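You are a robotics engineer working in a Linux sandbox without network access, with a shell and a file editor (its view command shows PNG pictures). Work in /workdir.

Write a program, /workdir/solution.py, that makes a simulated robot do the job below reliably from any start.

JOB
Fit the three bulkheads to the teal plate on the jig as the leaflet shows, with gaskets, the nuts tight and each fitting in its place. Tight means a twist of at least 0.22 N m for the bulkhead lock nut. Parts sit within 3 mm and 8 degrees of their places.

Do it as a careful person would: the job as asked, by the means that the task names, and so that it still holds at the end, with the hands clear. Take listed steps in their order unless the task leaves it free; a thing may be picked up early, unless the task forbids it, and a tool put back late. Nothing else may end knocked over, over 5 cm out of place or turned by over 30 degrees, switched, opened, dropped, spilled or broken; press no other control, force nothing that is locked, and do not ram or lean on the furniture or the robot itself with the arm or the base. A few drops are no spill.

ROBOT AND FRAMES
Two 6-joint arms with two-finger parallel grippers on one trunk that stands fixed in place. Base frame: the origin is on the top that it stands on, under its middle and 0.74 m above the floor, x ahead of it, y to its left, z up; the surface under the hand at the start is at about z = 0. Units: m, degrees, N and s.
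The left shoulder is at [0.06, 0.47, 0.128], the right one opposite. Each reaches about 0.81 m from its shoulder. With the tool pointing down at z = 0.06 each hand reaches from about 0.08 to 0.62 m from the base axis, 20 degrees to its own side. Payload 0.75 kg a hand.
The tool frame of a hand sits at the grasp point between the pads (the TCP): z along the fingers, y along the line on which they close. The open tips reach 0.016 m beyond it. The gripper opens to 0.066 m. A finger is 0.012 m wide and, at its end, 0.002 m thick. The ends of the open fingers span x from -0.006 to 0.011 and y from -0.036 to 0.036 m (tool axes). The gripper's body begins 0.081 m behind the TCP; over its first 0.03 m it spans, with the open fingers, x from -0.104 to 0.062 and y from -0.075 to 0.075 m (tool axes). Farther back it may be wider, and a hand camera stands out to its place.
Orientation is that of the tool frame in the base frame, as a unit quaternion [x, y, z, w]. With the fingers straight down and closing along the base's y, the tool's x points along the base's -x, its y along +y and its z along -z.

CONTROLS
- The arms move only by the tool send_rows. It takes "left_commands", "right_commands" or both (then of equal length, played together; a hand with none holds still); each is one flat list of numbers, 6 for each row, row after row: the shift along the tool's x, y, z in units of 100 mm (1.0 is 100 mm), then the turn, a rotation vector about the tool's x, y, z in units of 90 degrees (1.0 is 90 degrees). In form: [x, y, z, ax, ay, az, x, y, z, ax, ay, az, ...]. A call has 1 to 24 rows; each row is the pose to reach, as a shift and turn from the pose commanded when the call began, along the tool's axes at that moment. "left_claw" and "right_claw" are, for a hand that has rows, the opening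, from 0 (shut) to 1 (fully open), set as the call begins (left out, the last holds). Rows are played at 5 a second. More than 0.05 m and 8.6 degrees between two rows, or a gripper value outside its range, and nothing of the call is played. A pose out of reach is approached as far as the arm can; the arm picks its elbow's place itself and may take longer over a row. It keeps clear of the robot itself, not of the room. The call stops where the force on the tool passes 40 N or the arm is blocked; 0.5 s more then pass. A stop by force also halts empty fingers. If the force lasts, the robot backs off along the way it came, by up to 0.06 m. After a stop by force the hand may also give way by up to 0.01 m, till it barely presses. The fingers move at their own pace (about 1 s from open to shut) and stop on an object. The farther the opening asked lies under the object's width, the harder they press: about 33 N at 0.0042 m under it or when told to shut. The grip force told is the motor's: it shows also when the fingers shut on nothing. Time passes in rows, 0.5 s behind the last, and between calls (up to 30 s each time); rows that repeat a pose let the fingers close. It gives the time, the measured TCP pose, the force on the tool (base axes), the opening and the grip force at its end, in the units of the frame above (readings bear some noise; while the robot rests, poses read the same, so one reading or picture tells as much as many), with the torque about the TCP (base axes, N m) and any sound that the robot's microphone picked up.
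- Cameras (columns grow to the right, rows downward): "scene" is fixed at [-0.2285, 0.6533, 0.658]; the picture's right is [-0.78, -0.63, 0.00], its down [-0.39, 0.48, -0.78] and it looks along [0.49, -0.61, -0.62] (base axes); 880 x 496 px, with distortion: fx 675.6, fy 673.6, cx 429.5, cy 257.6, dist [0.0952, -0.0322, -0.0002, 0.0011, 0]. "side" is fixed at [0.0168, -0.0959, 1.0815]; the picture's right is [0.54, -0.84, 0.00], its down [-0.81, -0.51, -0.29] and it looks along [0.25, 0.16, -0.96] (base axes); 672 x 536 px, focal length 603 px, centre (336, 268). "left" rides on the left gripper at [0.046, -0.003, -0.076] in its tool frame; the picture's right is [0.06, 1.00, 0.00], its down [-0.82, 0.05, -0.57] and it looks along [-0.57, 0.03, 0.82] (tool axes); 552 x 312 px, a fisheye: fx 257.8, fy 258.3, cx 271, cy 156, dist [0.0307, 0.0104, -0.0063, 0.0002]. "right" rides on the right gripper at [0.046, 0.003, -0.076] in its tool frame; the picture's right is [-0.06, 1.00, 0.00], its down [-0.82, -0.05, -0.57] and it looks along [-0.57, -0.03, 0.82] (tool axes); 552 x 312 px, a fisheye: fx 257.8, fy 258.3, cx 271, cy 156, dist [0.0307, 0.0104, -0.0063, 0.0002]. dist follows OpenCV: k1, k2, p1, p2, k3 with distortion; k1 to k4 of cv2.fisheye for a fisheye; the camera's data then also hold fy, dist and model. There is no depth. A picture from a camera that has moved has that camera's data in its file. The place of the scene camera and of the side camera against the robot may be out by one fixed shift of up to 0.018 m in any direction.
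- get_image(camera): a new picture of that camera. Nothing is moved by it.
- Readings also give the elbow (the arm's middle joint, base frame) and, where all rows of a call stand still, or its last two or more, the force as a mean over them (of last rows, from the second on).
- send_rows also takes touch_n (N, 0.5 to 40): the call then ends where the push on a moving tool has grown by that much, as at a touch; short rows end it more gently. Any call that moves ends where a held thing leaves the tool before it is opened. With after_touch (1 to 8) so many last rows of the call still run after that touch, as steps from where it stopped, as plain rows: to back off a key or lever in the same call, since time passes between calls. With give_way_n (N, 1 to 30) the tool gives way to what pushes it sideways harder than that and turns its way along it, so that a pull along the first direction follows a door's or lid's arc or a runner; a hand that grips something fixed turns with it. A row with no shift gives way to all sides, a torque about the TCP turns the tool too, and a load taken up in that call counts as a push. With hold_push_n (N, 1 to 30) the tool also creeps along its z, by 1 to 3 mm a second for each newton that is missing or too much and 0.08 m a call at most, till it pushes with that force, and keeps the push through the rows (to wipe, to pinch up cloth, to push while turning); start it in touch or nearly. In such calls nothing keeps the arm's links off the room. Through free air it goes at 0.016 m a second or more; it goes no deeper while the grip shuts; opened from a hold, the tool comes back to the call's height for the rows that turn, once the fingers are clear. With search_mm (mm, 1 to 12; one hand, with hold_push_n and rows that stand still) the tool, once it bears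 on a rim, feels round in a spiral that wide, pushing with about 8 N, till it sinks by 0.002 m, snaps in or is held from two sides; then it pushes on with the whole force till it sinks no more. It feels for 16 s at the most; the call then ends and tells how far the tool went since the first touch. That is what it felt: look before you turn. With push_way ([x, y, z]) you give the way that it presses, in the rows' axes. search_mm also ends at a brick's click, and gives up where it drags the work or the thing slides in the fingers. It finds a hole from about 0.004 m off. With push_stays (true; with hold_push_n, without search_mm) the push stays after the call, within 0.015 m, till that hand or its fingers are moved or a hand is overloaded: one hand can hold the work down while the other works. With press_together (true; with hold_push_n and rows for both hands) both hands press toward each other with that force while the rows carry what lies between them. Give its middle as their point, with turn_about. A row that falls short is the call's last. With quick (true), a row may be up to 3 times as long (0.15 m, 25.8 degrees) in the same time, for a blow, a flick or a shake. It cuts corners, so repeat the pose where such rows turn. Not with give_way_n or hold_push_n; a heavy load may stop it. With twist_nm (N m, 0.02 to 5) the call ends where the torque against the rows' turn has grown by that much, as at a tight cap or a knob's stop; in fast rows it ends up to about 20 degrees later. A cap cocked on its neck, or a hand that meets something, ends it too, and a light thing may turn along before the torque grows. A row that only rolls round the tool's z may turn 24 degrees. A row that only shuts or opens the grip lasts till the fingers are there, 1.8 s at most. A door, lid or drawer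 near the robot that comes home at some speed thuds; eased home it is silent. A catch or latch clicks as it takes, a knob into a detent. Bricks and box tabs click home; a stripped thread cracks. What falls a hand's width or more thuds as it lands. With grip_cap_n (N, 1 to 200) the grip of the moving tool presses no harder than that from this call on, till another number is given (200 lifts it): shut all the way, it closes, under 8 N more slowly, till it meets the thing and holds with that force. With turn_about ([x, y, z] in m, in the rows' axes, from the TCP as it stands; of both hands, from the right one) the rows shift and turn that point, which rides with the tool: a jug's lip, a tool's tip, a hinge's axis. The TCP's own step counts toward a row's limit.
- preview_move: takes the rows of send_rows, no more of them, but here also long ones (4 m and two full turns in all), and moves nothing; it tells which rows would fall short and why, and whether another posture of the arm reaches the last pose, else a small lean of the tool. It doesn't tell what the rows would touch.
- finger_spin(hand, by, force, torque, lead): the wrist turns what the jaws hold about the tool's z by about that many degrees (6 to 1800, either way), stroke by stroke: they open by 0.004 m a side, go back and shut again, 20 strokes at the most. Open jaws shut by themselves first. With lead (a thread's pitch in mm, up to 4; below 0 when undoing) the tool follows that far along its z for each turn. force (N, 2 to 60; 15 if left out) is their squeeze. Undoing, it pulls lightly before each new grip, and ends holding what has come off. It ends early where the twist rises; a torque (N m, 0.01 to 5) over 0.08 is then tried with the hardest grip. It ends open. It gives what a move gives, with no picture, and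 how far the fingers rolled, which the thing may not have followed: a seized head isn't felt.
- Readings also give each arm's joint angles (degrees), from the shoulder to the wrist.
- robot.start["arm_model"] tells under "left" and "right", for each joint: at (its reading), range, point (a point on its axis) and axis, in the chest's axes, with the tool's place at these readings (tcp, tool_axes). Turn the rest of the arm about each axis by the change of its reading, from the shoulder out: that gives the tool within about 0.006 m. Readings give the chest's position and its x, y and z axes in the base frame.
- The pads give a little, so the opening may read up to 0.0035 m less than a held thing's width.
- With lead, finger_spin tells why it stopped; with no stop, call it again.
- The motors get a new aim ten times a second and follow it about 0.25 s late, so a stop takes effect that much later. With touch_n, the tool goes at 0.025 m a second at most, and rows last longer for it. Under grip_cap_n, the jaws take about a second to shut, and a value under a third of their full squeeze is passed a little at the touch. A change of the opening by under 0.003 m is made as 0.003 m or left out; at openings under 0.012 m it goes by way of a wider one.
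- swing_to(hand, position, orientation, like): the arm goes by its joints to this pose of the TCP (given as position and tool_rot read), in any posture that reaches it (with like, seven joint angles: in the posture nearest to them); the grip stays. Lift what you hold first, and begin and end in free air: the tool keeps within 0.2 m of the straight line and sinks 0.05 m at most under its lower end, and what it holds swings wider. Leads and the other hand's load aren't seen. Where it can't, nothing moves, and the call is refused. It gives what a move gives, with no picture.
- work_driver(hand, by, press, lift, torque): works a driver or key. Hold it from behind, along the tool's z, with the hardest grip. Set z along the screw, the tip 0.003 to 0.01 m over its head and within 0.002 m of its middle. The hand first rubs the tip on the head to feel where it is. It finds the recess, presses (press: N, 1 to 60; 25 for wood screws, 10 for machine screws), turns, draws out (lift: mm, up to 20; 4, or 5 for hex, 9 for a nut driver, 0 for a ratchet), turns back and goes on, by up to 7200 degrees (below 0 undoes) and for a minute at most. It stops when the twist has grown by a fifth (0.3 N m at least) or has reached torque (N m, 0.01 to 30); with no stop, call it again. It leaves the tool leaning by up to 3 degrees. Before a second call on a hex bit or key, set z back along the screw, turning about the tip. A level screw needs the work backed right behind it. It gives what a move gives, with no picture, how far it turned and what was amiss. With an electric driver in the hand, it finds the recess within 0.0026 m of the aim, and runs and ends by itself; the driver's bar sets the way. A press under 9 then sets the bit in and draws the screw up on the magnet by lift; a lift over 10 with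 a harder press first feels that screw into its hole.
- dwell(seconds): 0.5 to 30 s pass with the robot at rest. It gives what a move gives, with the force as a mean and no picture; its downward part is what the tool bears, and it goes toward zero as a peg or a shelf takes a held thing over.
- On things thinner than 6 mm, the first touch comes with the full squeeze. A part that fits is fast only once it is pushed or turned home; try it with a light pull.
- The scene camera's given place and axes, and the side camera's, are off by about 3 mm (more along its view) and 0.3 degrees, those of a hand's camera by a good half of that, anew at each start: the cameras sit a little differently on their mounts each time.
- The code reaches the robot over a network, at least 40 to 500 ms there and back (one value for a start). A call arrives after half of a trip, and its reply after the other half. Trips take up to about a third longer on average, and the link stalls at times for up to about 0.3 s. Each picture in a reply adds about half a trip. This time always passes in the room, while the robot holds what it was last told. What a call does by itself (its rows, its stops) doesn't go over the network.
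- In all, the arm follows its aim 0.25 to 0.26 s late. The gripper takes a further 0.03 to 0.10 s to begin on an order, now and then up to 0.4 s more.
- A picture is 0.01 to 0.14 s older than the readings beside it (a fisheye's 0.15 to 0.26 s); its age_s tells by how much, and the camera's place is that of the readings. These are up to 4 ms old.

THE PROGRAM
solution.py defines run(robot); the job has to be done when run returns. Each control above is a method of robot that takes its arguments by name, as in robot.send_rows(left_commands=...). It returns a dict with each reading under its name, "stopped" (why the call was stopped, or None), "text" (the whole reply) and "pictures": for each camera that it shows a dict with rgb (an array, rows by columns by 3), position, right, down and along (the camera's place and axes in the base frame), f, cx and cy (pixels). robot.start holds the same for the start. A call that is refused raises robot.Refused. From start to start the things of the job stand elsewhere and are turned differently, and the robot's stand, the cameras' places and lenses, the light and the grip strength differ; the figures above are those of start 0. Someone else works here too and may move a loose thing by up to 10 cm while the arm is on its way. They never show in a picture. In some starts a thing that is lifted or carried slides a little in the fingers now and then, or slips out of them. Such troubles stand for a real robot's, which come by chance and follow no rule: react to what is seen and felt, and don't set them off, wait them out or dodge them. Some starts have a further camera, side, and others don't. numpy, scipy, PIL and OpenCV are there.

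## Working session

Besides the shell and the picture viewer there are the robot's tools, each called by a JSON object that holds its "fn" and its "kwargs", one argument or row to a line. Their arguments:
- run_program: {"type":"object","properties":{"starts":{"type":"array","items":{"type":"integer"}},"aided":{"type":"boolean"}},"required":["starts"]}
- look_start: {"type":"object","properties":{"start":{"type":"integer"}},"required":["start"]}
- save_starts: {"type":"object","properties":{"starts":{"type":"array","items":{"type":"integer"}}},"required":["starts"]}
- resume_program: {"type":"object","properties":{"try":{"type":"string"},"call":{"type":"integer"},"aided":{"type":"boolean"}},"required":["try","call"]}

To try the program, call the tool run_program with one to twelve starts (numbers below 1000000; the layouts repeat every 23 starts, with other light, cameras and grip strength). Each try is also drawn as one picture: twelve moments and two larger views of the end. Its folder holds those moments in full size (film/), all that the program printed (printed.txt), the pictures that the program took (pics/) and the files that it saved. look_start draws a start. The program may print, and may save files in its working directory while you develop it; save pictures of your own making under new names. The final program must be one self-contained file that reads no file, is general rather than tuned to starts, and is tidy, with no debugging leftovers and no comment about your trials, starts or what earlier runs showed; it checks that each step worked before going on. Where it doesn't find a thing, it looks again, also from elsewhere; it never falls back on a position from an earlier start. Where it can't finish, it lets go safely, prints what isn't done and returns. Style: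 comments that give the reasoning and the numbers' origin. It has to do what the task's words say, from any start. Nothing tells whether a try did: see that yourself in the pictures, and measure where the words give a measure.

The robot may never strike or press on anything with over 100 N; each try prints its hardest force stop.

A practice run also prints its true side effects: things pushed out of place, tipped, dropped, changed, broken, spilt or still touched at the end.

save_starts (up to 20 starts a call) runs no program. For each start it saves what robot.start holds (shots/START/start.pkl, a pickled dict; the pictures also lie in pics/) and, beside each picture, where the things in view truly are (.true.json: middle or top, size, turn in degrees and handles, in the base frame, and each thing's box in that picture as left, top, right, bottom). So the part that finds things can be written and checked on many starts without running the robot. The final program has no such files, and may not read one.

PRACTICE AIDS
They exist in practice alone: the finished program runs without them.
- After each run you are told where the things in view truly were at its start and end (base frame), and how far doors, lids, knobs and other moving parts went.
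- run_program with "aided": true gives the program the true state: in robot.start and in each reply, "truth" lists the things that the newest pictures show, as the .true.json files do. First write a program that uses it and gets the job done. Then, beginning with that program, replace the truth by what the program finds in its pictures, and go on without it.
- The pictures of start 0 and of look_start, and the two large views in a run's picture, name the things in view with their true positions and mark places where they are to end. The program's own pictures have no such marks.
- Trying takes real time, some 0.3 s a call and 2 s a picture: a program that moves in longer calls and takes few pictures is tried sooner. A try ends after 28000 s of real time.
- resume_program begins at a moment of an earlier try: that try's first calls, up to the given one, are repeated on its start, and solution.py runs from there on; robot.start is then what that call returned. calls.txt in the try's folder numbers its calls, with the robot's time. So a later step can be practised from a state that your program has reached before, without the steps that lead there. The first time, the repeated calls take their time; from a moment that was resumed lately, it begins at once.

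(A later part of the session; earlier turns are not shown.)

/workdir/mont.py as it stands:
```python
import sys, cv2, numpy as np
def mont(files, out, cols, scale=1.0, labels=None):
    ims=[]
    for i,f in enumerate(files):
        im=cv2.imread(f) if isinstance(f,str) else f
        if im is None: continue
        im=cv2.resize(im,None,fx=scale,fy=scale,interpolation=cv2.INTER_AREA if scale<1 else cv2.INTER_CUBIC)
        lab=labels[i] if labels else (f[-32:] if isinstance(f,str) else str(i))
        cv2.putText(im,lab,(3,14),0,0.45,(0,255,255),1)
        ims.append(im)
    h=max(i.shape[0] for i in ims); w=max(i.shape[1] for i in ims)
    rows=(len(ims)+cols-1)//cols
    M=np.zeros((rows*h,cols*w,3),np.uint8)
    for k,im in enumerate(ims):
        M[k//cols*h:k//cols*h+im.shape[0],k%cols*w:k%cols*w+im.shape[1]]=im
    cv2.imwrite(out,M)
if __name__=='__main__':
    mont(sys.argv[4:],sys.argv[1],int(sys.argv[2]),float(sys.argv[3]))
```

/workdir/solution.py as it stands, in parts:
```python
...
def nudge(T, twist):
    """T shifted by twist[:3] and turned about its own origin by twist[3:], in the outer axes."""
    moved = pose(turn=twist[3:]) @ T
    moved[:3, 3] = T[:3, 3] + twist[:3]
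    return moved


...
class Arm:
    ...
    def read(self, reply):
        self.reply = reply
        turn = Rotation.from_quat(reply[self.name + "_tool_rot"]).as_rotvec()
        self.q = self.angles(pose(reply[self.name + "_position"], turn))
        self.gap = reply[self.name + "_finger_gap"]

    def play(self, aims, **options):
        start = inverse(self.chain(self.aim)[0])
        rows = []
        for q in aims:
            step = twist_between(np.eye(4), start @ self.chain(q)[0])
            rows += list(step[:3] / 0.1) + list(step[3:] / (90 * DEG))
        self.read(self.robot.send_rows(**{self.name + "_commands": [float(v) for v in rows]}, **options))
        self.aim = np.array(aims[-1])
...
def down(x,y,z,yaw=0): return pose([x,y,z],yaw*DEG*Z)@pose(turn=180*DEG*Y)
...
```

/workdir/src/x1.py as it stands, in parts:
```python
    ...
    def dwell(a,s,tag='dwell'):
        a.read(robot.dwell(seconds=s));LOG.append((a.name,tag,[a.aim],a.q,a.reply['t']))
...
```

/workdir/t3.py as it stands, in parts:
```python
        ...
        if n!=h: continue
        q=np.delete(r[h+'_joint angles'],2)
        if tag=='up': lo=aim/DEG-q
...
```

```bash
cd /workdir && cat > src/a_arm.py <<'E'
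import cv2
import numpy as np
from scipy.linalg import block_diag
from scipy.spatial.transform import Rotation

MM, DEG = 1e-3, np.pi / 180
X, Y, Z = np.eye(3)


class Trouble(Exception):
    """A step did not work out."""


# ---------------------------------------------------------------- poses (4 x 4 matrices)

def pose(at=(0, 0, 0), turn=(0, 0, 0)):
    T = np.eye(4)
    T[:3, :3] = cv2.Rodrigues(np.asarray(turn, float))[0]
    T[:3, 3] = at
    return T


def inverse(T):
    return np.linalg.inv(T)


def apply(T, points):
    return np.asarray(points) @ T[:3, :3].T + T[:3, 3]


def nudge(T, twist):
    """T shifted by twist[:3] and turned about its own origin by twist[3:], in the outer axes."""
    moved = pose(turn=twist[3:]) @ T
    moved[:3, 3] = T[:3, 3] + twist[:3]
    return moved


def twist_between(A, B):
    return np.r_[B[:3, 3] - A[:3, 3], Rotation.from_matrix(B[:3, :3] @ A[:3, :3].T).as_rotvec()]


def raised(T, height):
    return pose(height * Z) @ T


def pointing_down(at, heading=0.0, lean=0.0):
    """Tool pose whose camera looks toward the heading; a lean tips the fingers that way too."""
    return pose(at, heading * Z) @ pose(turn=(np.pi - lean) * Y)


def norm(v):
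    return np.linalg.norm(v, axis=-1)


def unit(v):
    return v / np.maximum(norm(v), 1e-12)[..., None]


# ---------------------------------------------------------------- the arms

# Links and joint ranges as in robot.start["arm_model"], the ranges less a few degrees.
UPPER, FOREARM, HAND = np.array([0.05955, 0, 0.3]), 0.3, 0.1997
FLANGE = pose(turn=90 * DEG * Y)
LOWEST, HIGHEST = np.array([[-165, -95, 5, -100, 12, -165], [165, 66, 172, 100, 120, 165]]) * DEG
STRETCH = 0.592  # shoulder to wrist at most; the arm is straight, and singular, at 0.606
OPEN = 66 * MM
# What the true tool may differ by from the readings (one sigma): joint zeros, sag of the three
# pitch joints, the stand of the arm, the seat of the hand, and a rest that is new in each posture.
ARM_DOUBT = np.r_[np.array([0.7, 0.7, 0.7, 1.5, 1.5, 2.0]) * DEG, [0.4 * DEG] * 3,
                  [1.5 * MM] * 3, [0.15 * DEG] * 3, [1.0 * MM] * 3, [0.2 * DEG] * 3,
                  [0.4 * MM] * 3, [0.08 * DEG] * 3]
POSTURE_REST = slice(21, 27)


class Arm:
    """Kinematics of one arm with their calibration, and moves that allow for joint friction."""

    def __init__(self, robot, name):
        self.robot, self.name = robot, name
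        self.side = 1 if name == "left" else -1
        self.shoulder = np.array([0.06, 0.47 * self.side, 0.128])
        self.errors = np.zeros(len(ARM_DOUBT))
        self.extra_lag = np.zeros((2, 6))  # learnt on the spot, for falling and rising angles
        self.read(robot.start)
        self.aim, self.aim_known = self.q.copy(), False

    def chain(self, q):
        """Pose of the TCP as the robot reckons it at the joint angles q, and its Jacobian."""
        s = self.side
        links = ((-s * Z, q[0], 0 * X), (Y, q[1], UPPER), (Y, q[2] - 90 * DEG, FOREARM * X),
                 (-s * X, q[3], 0 * X), (Y, q[4], HAND * X), (-s * X, q[5], 0 * X))
        T, axes, pivots = pose(self.shoulder), [], []
        for axis, angle, link in links:
            axes.append(T[:3, :3] @ axis)
            pivots.append(T[:3, 3])
            T = T @ pose(turn=axis * angle)
            T[:3, 3] += T[:3, :3] @ link
        return T @ FLANGE, np.c_[np.cross(axes, T[:3, 3] - pivots), axes].T

    def unchain(self, T):
        """The inverse of chain, with the elbow up and the wrist bent down."""
        x, y, h = T[:3, 3] - HAND * T[:3, 2] - self.shoulder
        heading = np.arctan2(y, x)
        upper, fore = self.elbow_angles(np.hypot(x, y), h)
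        M = pose(turn=(90 * DEG - upper - fore) * Y) @ pose(turn=-heading * Z) @ T @ FLANGE.T
        s = -self.side
        return np.array([s * heading, upper, fore, s * np.arctan2(M[1, 0], -M[2, 0]),
                         np.arccos(np.clip(M[0, 0], -1, 1)), s * np.arctan2(M[0, 1], M[0, 2])])

    @staticmethod
    def elbow_angles(out, up):
        """Shoulder and elbow angle that put the wrist so far out and up from the shoulder."""
        d, a, b = np.hypot(out, up), norm(UPPER), FOREARM
        inner = np.arccos(np.clip(np.array([(a * a - b * b + d * d) / a, (b * b - a * a + d * d) / b]) / (2 * d), -1, 1))
        upper = np.arctan2(out, up) - inner[0] - np.arctan2(UPPER[0], UPPER[2])
        return upper, np.arctan2(out, up) + inner[1] - upper

    @staticmethod
    def wrist(q):
        """How far out and up from the shoulder the wrist is."""
        out, _, up = apply(pose(turn=q[1] * Y), UPPER + apply(pose(turn=q[2] * Y), FOREARM * Z))
        return np.array([out, up])

    @staticmethod
    def loads(q):
        """Gravity's moment on shoulder, elbow and wrist pitch, each about 1 when held out level."""
        fore, hand = np.sin(q[1] + q[2]), np.sin(q[1] + q[2] + q[4])
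        return np.array([[0, np.sin(q[1] + 0.2) + 0.6 * fore, 0, 0, 0, 0], [0, 0, fore, 0, 0, 0], [0, 0, 0, 0, 2 * hand, 0]]).T

    def tool(self, q=None):
        """Where the tool truly is when the joints read q."""
        q, e = self.q if q is None else q, self.errors
        stand = pose(self.shoulder + e[9:12], e[12:15]) @ pose(-self.shoulder)
        seat = e[15:21] + e[POSTURE_REST]
        return stand @ self.chain(q + e[:6] + self.loads(q) @ e[6:9])[0] @ pose(seat[:3], seat[3:])

    def sensitivity(self, q):
        """The twist of the true tool for a change of each of the errors."""
        T, J = self.chain(q)
        stand, seat = np.eye(6), block_diag(T[:3, :3], T[:3, :3])
        stand[:3, 3:] = np.cross(np.eye(3), T[:3, 3] - self.shoulder).T
        return np.c_[J, J @ self.loads(q), stand, seat, seat]

    def angles(self, T):
        """The readings at which the tool truly is at T."""
        q = self.unchain(T)
        for _ in range(3):
            q = self.unchain(self.chain(q)[0] @ inverse(self.tool(q)) @ T)
        return q

    def reaches(self, T):
        q = self.unchain(T)
        return bool(np.all((LOWEST < q) & (q < HIGHEST)) and norm(self.wrist(q)) < STRETCH and self.wrist(q)[0] > 0.11)

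    def read(self, reply):
        # The angles come in steps of 0.1 degrees; the position is five times finer and refines them.
        q = np.delete(reply[self.name + "_joint angles"], 2) * DEG
        T, J = self.chain(q)
        self.q = q + np.linalg.pinv(J[:3]) @ (reply[self.name + "_position"] - T[:3, 3])
        self.gap, self.reply = reply[self.name + "_finger_gap"], reply

    def dead_band(self, q):
        """Middle and half width of the lead over a joint within which it stands still.

        Measured by coming to one posture from both sides; the shoulder's grows with the reach."""
        out = self.wrist(q)[0]
        return (np.array([0, 0.22 - 3.35 * out, -0.38, 0, 0, 0]) * DEG,
                np.array([0.17, 0.5 + 1.5 * out, 0.42, 0.19, 0.28, 0.2]) * DEG)

    def play(self, aims, gap=None, **options):
        """Sends joint aims as rows. Tells whether all were played."""
        rows, last = [], self.aim
        for aim in aims:  # rows may be 50 mm and 8.6 degrees apart
            step = twist_between(self.chain(last)[0], self.chain(aim)[0])
            pieces = int(max(norm(step[:3]) / 0.045, norm(step[3:]) / (8 * DEG))) + 1
            rows += list(np.linspace(last, aim, pieces + 1)[1:])
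            last = aim
        if gap is not None:
            options[self.name + "_claw"] = float(np.clip(gap / OPEN, 0, 1))
        for batch in np.array_split(rows, -(-len(rows) // 22)):  # 22 rows stay under half a turn
            start = inverse(self.chain(self.aim)[0])
            steps = [twist_between(np.eye(4), start @ self.chain(q)[0]) for q in batch]
            commands = (np.array(steps) / np.repeat([0.1, 90 * DEG], 3)).ravel().tolist()
            reply = self.robot.send_rows(**{self.name + "_commands": commands}, **options)
            self.aim = batch[-1]
            if not self.absorb(reply, reply["stopped"] or "out of reach" in reply["text"]):
                return False
        return True

    def absorb(self, reply, aim_lost):
        """Takes a reply in. Where the robot chose the aim itself, it lies about at the readings."""
        self.read(reply)
        if aim_lost:
            self.aim, self.aim_known = self.q + self.dead_band(self.q)[0], False
        return not aim_lost

    def follow(self, path, **options):
        """Moves along joint angles, leading each joint by its friction.

        The last row takes the lead back, or the joints would creep on."""
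        aims, last, way = [], self.q, np.zeros(6)
        for q in path:
            way = np.where(abs(q - last) > 1e-5, np.sign(q - last), way)
            middle, half = self.dead_band(q)
            aims.append(q + middle + way * (half + np.where(way > 0, self.extra_lag[1], self.extra_lag[0])))
            last = q
        return self.play(aims + [aims[-1], last + middle], **options)

    @staticmethod
    def ease(length):
        """Fractions of a way that is so many rows long at full speed, with a soft start and end."""
        t = np.linspace(0, 1, int(1.4 * length) + 2)[1:]
        return 0.2 * t + 0.8 * t * t * (3 - 2 * t)

    def go(self, T, speed=0.03, **options):
        """Straight to the true pose T, at so many metres a row."""
        start = self.tool()
        way = twist_between(start, T)
        fractions = self.ease(max(norm(way[:3]) / speed, norm(way[3:]) / (8 * DEG)))
        return self.follow([self.angles(nudge(start, s * way)) for s in fractions], **options)

    def anchor(self):
        """Makes the aim known again: rows are relative to it, but swing_to is absolute."""
        aim = self.q + self.dead_band(self.q)[0]
        T = self.chain(aim)[0]
        self.read(self.robot.swing_to(hand=self.name, position=T[:3, 3].tolist(),
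                                      orientation=Rotation.from_matrix(T[:3, :3]).as_quat().tolist(),
                                      like=np.insert(aim / DEG, 2, 0).tolist()))
        self.aim, self.aim_known = aim, True

    def travel(self, T, height, **options):
        """To T by way of the given TCP height: up, in, round the waist, out and down."""
        def polar(q):
            return np.r_[q[0], self.wrist(q), q[3], q[1] + q[2] + q[4], q[5]]

        def joints(p):
            upper, fore = self.elbow_angles(p[1], p[2])
            return np.array([p[0], upper, fore, p[3], p[4] - upper - fore, p[5]])

        def leg(corners):
            path = []
            for a, b in zip(corners, corners[1:]):
                rows = max(abs(b - a) / [0.035 / a[1], 0.035, 0.035, 6 * DEG, 6 * DEG, 9 * DEG])
                path += [joints(a + s * (b - a)) for s in self.ease(rows)] if rows > 0.03 else []
            return not path or self.follow(path, **options)

        def lifted(p, z):
            return np.r_[p[:2], max(p[2], min(p[2] + height - z, np.sqrt(max(STRETCH ** 2 - p[1] ** 2, 0)))), p[3:]]

        self.extra_lag[:] = 0
        here = self.tool()
        if not leg([polar(self.q), lifted(polar(self.q), here[2, 3])]):
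            return False
        if not self.aim_known:
            self.anchor()
        start, end = polar(self.q), polar(self.angles(T))
        up = max(start[2], end[2] + max(height - T[2, 3], 0))
        out = min(start[1], end[1], np.sqrt(STRETCH ** 2 - up ** 2))
        if min(norm(here[:2, 3]), norm(T[:2, 3])) < 0.17 and abs(start - end)[[0, 5]].max() > 12 * DEG:
            out = min(out, 0.33)  # the trunk is 0.47 from the waist; leave the hand room to turn
        return leg([start, np.r_[start[0], out, up, start[3:]], np.r_[end[0], out, up, end[3:]], lifted(end, T[2, 3]), end])

    def correct(self, T, point, height_too=True, **options):
        """One fine step toward T, exact for a point of the tool.

        The elbow is left alone, as it sticks most: waist and wrist pitch steer sideways, the
        shoulder sets the height and the last joint the heading."""
        now = self.tool()
        way = twist_between(now @ pose(point), T @ pose(point))
        J = self.chain(self.q)[1]
        J[:3] += np.cross(J[3:].T, now[:3, :3] @ point).T
        joints, axes = ([0, 4, 5, 1], [0, 1, 5, 2]) if height_too else ([0, 4, 5], [0, 1, 5])
        step = np.zeros(6)
        step[joints] = np.linalg.solve(J[np.ix_(axes, joints)], way[axes])
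        step[abs(step) < np.array([0.012, 0, 0, 0, 0.03, 0.2]) * DEG] = 0
        return self.step(step, **options)

    def step(self, step, **options):
        goal = self.q + step
        done = self.follow([self.q + s * step for s in self.ease(abs(step).max() / DEG)], **options)
        for j in np.nonzero(step)[0]:
            lag = self.extra_lag[int(step[j] > 0)]
            lag[j] = np.clip(lag[j] + 0.6 * np.sign(step[j]) * (goal - self.q)[j], -0.3 * DEG, 0.4 * DEG)
        return done

    def settle(self, T, point=0 * Z, within=0.4 * MM, height_within=1 * MM):
        """Brings a point of the tool to where it is in the pose T. Tells whether it got there."""
        for _ in range(12):
            way = twist_between(self.tool() @ pose(point), T @ pose(point))
            if norm(way[3:5]) > 1.1 * DEG or norm(way[:2]) > 4 * MM:
                self.step(self.angles(T) - self.q)
            elif norm(way[:2]) > within or abs(way[2]) > height_within or abs(way[5]) > 0.5 * DEG:
                self.correct(T, point, abs(way[2]) > 0.7 * height_within)
            else:
                return True
        return False
E
cat > src/x3.py <<'E'
import pickle
np.set_printoptions(precision=1,suppress=True,linewidth=170)
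def view_pose(x,y,heading=0,dist=.4,lean=0):
    T=pointing_down([x,y,0],heading*DEG,lean*DEG);return T@pose(-np.array([.046-.29*dist,0,-.076+.956*dist]))
def run(robot):
    LOG=[('start',None,robot.start)];rng=np.random.default_rng(int(robot.start['left_position'][2]*1e4))
    A={h:Arm(robot,h) for h in('left','right')}
    def park(a): a.travel(pointing_down([.28,.38*a.side,.28]),.25)
    park(A['right'])
    for a in A.values():
        s=a.side
        for x,y,hd,d,l in ((.38,.15,0,.38,0),(.21,.07,0,.38,0),(.04,.22,0,.4,0),(.22,.33,0,.4,0),(.28,.58,0,.4,0),(.44,.38,0,.4,0),(.21,.05,-80,.3,10),(.21,.0,-40,.25,20)):
            T=view_pose(x,y*s,hd*s,d,l)
            if not a.reaches(T): print('no reach',x,y);continue
            ok=a.travel(T,.22)
            if not ok: print(a.reply['text'][:400])
            r=robot.get_image(camera=a.name);LOG.append(('pic',a.name,r,a.q.copy(),a.gap))
        for r,hd in ((.5,-70),(.33,-45))[:2]:
            T=pointing_down([.06+r*np.cos(hd*DEG),s*(.47+r*np.sin(hd*DEG)),.15],rng.uniform(-1,1));pt=np.array([0,0,.03])
            err=lambda T:twist_between(T@pose(pt),a.tool()@pose(pt))/np.repeat([MM,DEG],3)
            a.travel(raised(T,.02),.2);e0=err(raised(T,.02));t0=a.reply['t'];n=[0];f=a.step
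            def cnt(*x,**k): n[0]+=1;return f(*x,**k)
            a.step=cnt
            ok=a.settle(T,pt,.3*MM);n1=n[0];e1=err(T);a.read(robot.dwell(seconds=2));e2=err(T)
            T=raised(T,-.008);ok2=a.settle(T,pt,.3*MM);n2=n[0]-n1
            T=raised(T,-.005);a.correct(T,pt);e3=err(T);T=raised(T,-.005);a.correct(T,pt);e4=err(T);del a.step
            print(r,'arr',e0,n1,ok,'creep',(e2-e1)[:3],n2,ok2,'desc',e3[:3],e4)
        park(a)
    pickle.dump(LOG,open('log.pkl','wb'))
E
cat src/a_arm.py src/x3.py > solution.py
```

```text
(no output)
```

{"fn": "run_program", "kwargs": {
  "starts": [0,9,15],
  "aided": true
}}

```text
start 0: the program ran to its end; ended at 227 s after 110 calls; force stops 0; side effects: none; picture: runs/009_start0/film.png
truly, at the start (base frame, m): bulkhead plate middle [0.364, 0.324, 0.024], turned -64.0 degrees; small bulkhead middle [0.01, 0.125, 0.016], turned -156.0 degrees; bulkhead gasket middle [0.362, 0.123, 0.019], turned -88.0 degrees; small bulkhead middle [0.187, 0.31, 0.016], turned -119.0 degrees; bulkhead gasket middle [0.364, 0.053, 0.019], turned -88.0 degrees; small bulkhead middle [0.098, 0.31, 0.016], turned -115.0 degrees; bulkhead gasket middle [0.367, -0.017, 0.019], turned -88.0 degrees; drain valve middle [0.399, -0.355, 0.044], turned 83.0 degrees; overflow pipe middle [0.184, -0.183, 0.048], turned 125.0 degrees; return barb middle [0.349, -0.161, 0.037], turned -87.0 degrees; bulkhead lock nut middle [0.151, -0.275, 0.008], turned 119.0 degrees; bulkhead lock nut middle [0.096, 0.011, 0.008], turned -59.0 degrees; bulkhead lock nut middle [0.259, -0.427, 0.008], turned 154.0 degrees; fitting board middle [0.275, -0.23, 0.014], turned -90.0 degrees; gasket board middle [0.364, 0.053,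 0.009], turned -88.0 degrees; plate rest middle [0.364, 0.324, 0.01], turned -64.0 degrees
truly, at the end (base frame, m): bulkhead plate middle [0.364, 0.324, 0.024], turned -64.0 degrees; small bulkhead middle [0.01, 0.125, 0.016], turned -156.0 degrees; bulkhead gasket middle [0.362, 0.123, 0.019], turned -88.0 degrees; small bulkhead middle [0.187, 0.31, 0.016], turned -119.0 degrees; bulkhead gasket middle [0.364, 0.053, 0.019], turned -88.0 degrees; small bulkhead middle [0.098, 0.31, 0.016], turned -115.0 degrees; bulkhead gasket middle [0.367, -0.017, 0.019], turned -88.0 degrees; drain valve middle [0.399, -0.355, 0.044], turned 83.0 degrees; overflow pipe middle [0.184, -0.183, 0.048], turned 125.0 degrees; return barb middle [0.349, -0.161, 0.037], turned -87.0 degrees; bulkhead lock nut middle [0.151, -0.275, 0.008], turned 119.0 degrees; bulkhead lock nut middle [0.096, 0.011, 0.008], turned -59.0 degrees; bulkhead lock nut middle [0.259, -0.427, 0.008], turned 154.0 degrees; plate rest middle [0.364, 0.324, 0.01], turned -64.0 degrees; fitting board middle [0.275, -0.23, 0.014], turned -90.0 degrees; bulkhead leaflet middle [0.577, 0.162, 0.133], turned -86.0 degrees
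0.5 arr [ 1.4  0.2  1.6 -0.3 -0.1  0. ] 12 False creep [ 0.1 -0.   0.7] 9 True desc [ 0.6 -0.2  0. ] [ 0.  -0.1 -0.4  1.5  0.3 -0.2]
0.33 arr [ 0.  -0.   0.4 -0.1  0.1 -0. ] 6 True creep [0.2 0.1 0.1] 3 True desc [0.  0.2 0.1] [-0.5  0.2 -0.6  1.4  1.2 -0.2]
0.5 arr [ 0.2 -0.6  6.   0.8 -0.1  0.3] 2 True creep [ 0.1 -0.1  0.3] 5 True desc [ 0.   0.  -1.3] [-0.  -0.   2.5 -1.5  0.8  0.1]
0.33 arr [ 0.5  0.2 -0.3 -0.1  0.   0.2] 7 True creep [ 0.2 -0.3  0.3] 2 True desc [0.7 0.  0.1] [-0.2  0.1  0.1 -1.2  1.1 -0. ]

start 9: the program ran to its end; ended at 220 s after 129 calls; force stops 0; side effects: none; picture: runs/009_start9/film.png
truly, at the start (base frame, m): bulkhead plate middle [0.253, 0.404, 0.024], turned -80.0 degrees; small bulkhead middle [0.021, 0.133, 0.016], turned 147.0 degrees; bulkhead gasket middle [0.31, 0.077, 0.019], turned -89.0 degrees; small bulkhead middle [0.059, 0.301, 0.016], turned 163.0 degrees; bulkhead gasket middle [0.312, 0.007, 0.019], turned -89.0 degrees; small bulkhead middle [0.316, 0.222, 0.016], turned -129.0 degrees; bulkhead gasket middle [0.314, -0.063, 0.019], turned -89.0 degrees; drain valve middle [0.152, -0.294, 0.026], turned -89.0 degrees; overflow pipe middle [0.25, -0.218, 0.056], turned -163.0 degrees; return barb middle [0.411, -0.045, 0.037], turned -170.0 degrees; bulkhead lock nut middle [0.11, -0.22, 0.008], turned 27.0 degrees; bulkhead lock nut middle [0.355, -0.366, 0.008], turned -24.0 degrees; bulkhead lock nut middle [0.377, -0.169, 0.008], turned -66.0 degrees; gasket board middle [0.312, 0.007, 0.009], turned -89.0 degrees; bulkhead leaflet middle [0.591, 0.088, 0.133], turned -87.0 degrees; fitting board middle [0.271, -0.226, 0.014], turned -89.0 degrees
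truly, at the end (base frame, m): bulkhead plate middle [0.253, 0.404, 0.024], turned -80.0 degrees; small bulkhead middle [0.021, 0.133, 0.016], turned 147.0 degrees; bulkhead gasket middle [0.31, 0.077, 0.019], turned -89.0 degrees; small bulkhead middle [0.059, 0.301, 0.016], turned 163.0 degrees; bulkhead gasket middle [0.312, 0.007, 0.019], turned -89.0 degrees; small bulkhead middle [0.316, 0.222, 0.016], turned -129.0 degrees; bulkhead gasket middle [0.314, -0.063, 0.019], turned -89.0 degrees; drain valve middle [0.152, -0.294, 0.026], turned -89.0 degrees; overflow pipe middle [0.25, -0.218, 0.056], turned -163.0 degrees; return barb middle [0.411, -0.045, 0.037], turned -170.0 degrees; bulkhead lock nut middle [0.11, -0.22, 0.008], turned 27.0 degrees; bulkhead lock nut middle [0.355, -0.366, 0.008], turned -24.0 degrees; bulkhead lock nut middle [0.377, -0.169, 0.008], turned -66.0 degrees; plate rest middle [0.253, 0.404, 0.01], turned -80.0 degrees; fitting board middle [0.271, -0.226, 0.014], turned -89.0 degrees
0.5 arr [ 0.2  0.5  3.7 -0.4 -0.1  0.1] 12 False creep [-0.1 -0.   0.2] 8 True desc [-0.1  0.1 -0.2] [-0.4 -0.1 -2.3  0.8  0.7 -0. ]
0.33 arr [ 0.4 -0.2 -0.9 -0.   0.1 -0.2] 8 True creep [ 0.1 -0.  -0. ] 3 True desc [ 0.7 -0.3 -0.2] [ 0.   0.5  0.6  1.2  1.2 -0.1]
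0.5 arr [ 0.2 -0.2  5.5  0.7 -0.1 -0. ] 12 False creep [0.1 0.3 1. ] 6 True desc [-0.3  0.2 -0.4] [ 1.2 -0.3  0.9 -1.   0.2  0. ]
0.33 arr [-0.5  1.3  1.5  0.1 -0.1  0.1] 4 True creep [0.  0.  0.2] 11 True desc [ 0.2  0.2 -0.8] [ 0.2  0.4  0.3 -1.4  1.1  0.1]

start 15: the program ran to its end; ended at 235 s after 114 calls; force stops 0; side effects: none; picture: runs/009_start15/film.png
truly, at the start (base frame, m): bulkhead plate middle [0.255, 0.247, 0.024], turned -89.0 degrees; small bulkhead middle [0.482, 0.185, 0.016], turned 123.0 degrees; bulkhead gasket middle [0.311, 0.046, 0.019], turned -93.0 degrees; small bulkhead middle [0.11, 0.226, 0.016], turned -90.0 degrees; bulkhead gasket middle [0.308, -0.024, 0.019], turned -93.0 degrees; small bulkhead middle [0.132, 0.117, 0.016], turned -174.0 degrees; bulkhead gasket middle [0.305, -0.094, 0.019], turned -93.0 degrees; drain valve middle [0.133, -0.184, 0.044], turned -103.0 degrees; overflow pipe middle [0.384, -0.273, 0.012], turned -114.0 degrees; return barb middle [0.421, 0.016, 0.037], turned 41.0 degrees; bulkhead lock nut middle [0.453, -0.438, 0.008], turned -61.0 degrees; bulkhead lock nut middle [0.414, -0.169, 0.008], turned 82.0 degrees; bulkhead lock nut middle [0.157, -0.347, 0.008], turned -109.0 degrees; plate rest middle [0.255, 0.247, 0.01], turned -89.0 degrees; gasket board middle [0.308, -0.024, 0.009], turned -93.0 degrees; fitting board middle [0.299, -0.293, 0.014], turned -103.0 degrees
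truly, at the end (base frame, m): bulkhead plate middle [0.255, 0.247, 0.024], turned -89.0 degrees; small bulkhead middle [0.482, 0.185, 0.016], turned 123.0 degrees; bulkhead gasket middle [0.311, 0.046, 0.019], turned -93.0 degrees; small bulkhead middle [0.11, 0.226, 0.016], turned -90.0 degrees; bulkhead gasket middle [0.308, -0.024, 0.019], turned -93.0 degrees; small bulkhead middle [0.132, 0.117, 0.016], turned -174.0 degrees; bulkhead gasket middle [0.305, -0.094, 0.019], turned -93.0 degrees; drain valve middle [0.133, -0.184, 0.044], turned -103.0 degrees; overflow pipe middle [0.384, -0.273, 0.012], turned -114.0 degrees; return barb middle [0.421, 0.016, 0.037], turned 41.0 degrees; bulkhead lock nut middle [0.453, -0.438, 0.008], turned -61.0 degrees; bulkhead lock nut middle [0.414, -0.169, 0.008], turned 82.0 degrees; bulkhead lock nut middle [0.157, -0.347, 0.008], turned -109.0 degrees; fitting board middle [0.299, -0.293, 0.014], turned -103.0 degrees; plate rest middle [0.255, 0.247, 0.01], turned -89.0 degrees; bulkhead leaflet middle [0.582, -0.115, 0.133], turned -86.0 degrees
0.5 arr [ 2.2  0.   6.2 -0.8 -0.3  0.2] 3 True creep [-0.1  0.2 -0.1] 3 True desc [-0.3  0.6 -0.8] [ 0.3 -0.2 -0.6  1.4  0.4  0.1]
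0.33 arr [-1.3  0.3  2.   0.1 -0.  -0.3] 5 True creep [-0.  -0.   0.3] 4 True desc [-0.1  0.4  0.1] [ 0.5 -1.  -0.4  1.   1.  -0.3]
0.5 arr [ 1.6 -0.1  1.5  0.2 -0.2  0. ] 7 True creep [-0.1  0.1  0.2] 7 True desc [ 0.4  0.8 -0.2] [ 0.1  0.3  5.  -1.9  0.6 -0.1]
0.33 arr [ 0.5  0.8  0.   0.2  0.1 -0. ] 12 False creep [0.5 0.3 0.5] 8 True desc [ 0.2  0.2 -0.2] [ 0.2  0.  -0.3 -1.2  1.1 -0.2]
```

```bash
cd /workdir && ls runs/009_start9/pics | head -50 | tr '\n' ' '; python3 mont.py v/a.png 4 0.85 $(ls runs/009_start9/pics/*.png | grep -v "/000_")
```

```text
000_left.json 000_left.png 000_right.json 000_right.png 000_scene.json 000_scene.png 000_side.json 000_side.png 006_left.json 006_left.png 009_left.json 009_left.png 011_left.json 011_left.png 014_left.json 014_left.png 016_left.json 016_left.png 019_left.json 019_left.png 023_left.json 023_left.png 027_left.json 027_left.png 085_right.json 085_right.png 087_right.json 087_right.png 090_right.json 090_right.png 092_right.json 092_right.png 095_right.json 095_right.png 097_right.json 097_right.png 101_right.json 101_right.png 105_right.json 105_right.png 
```

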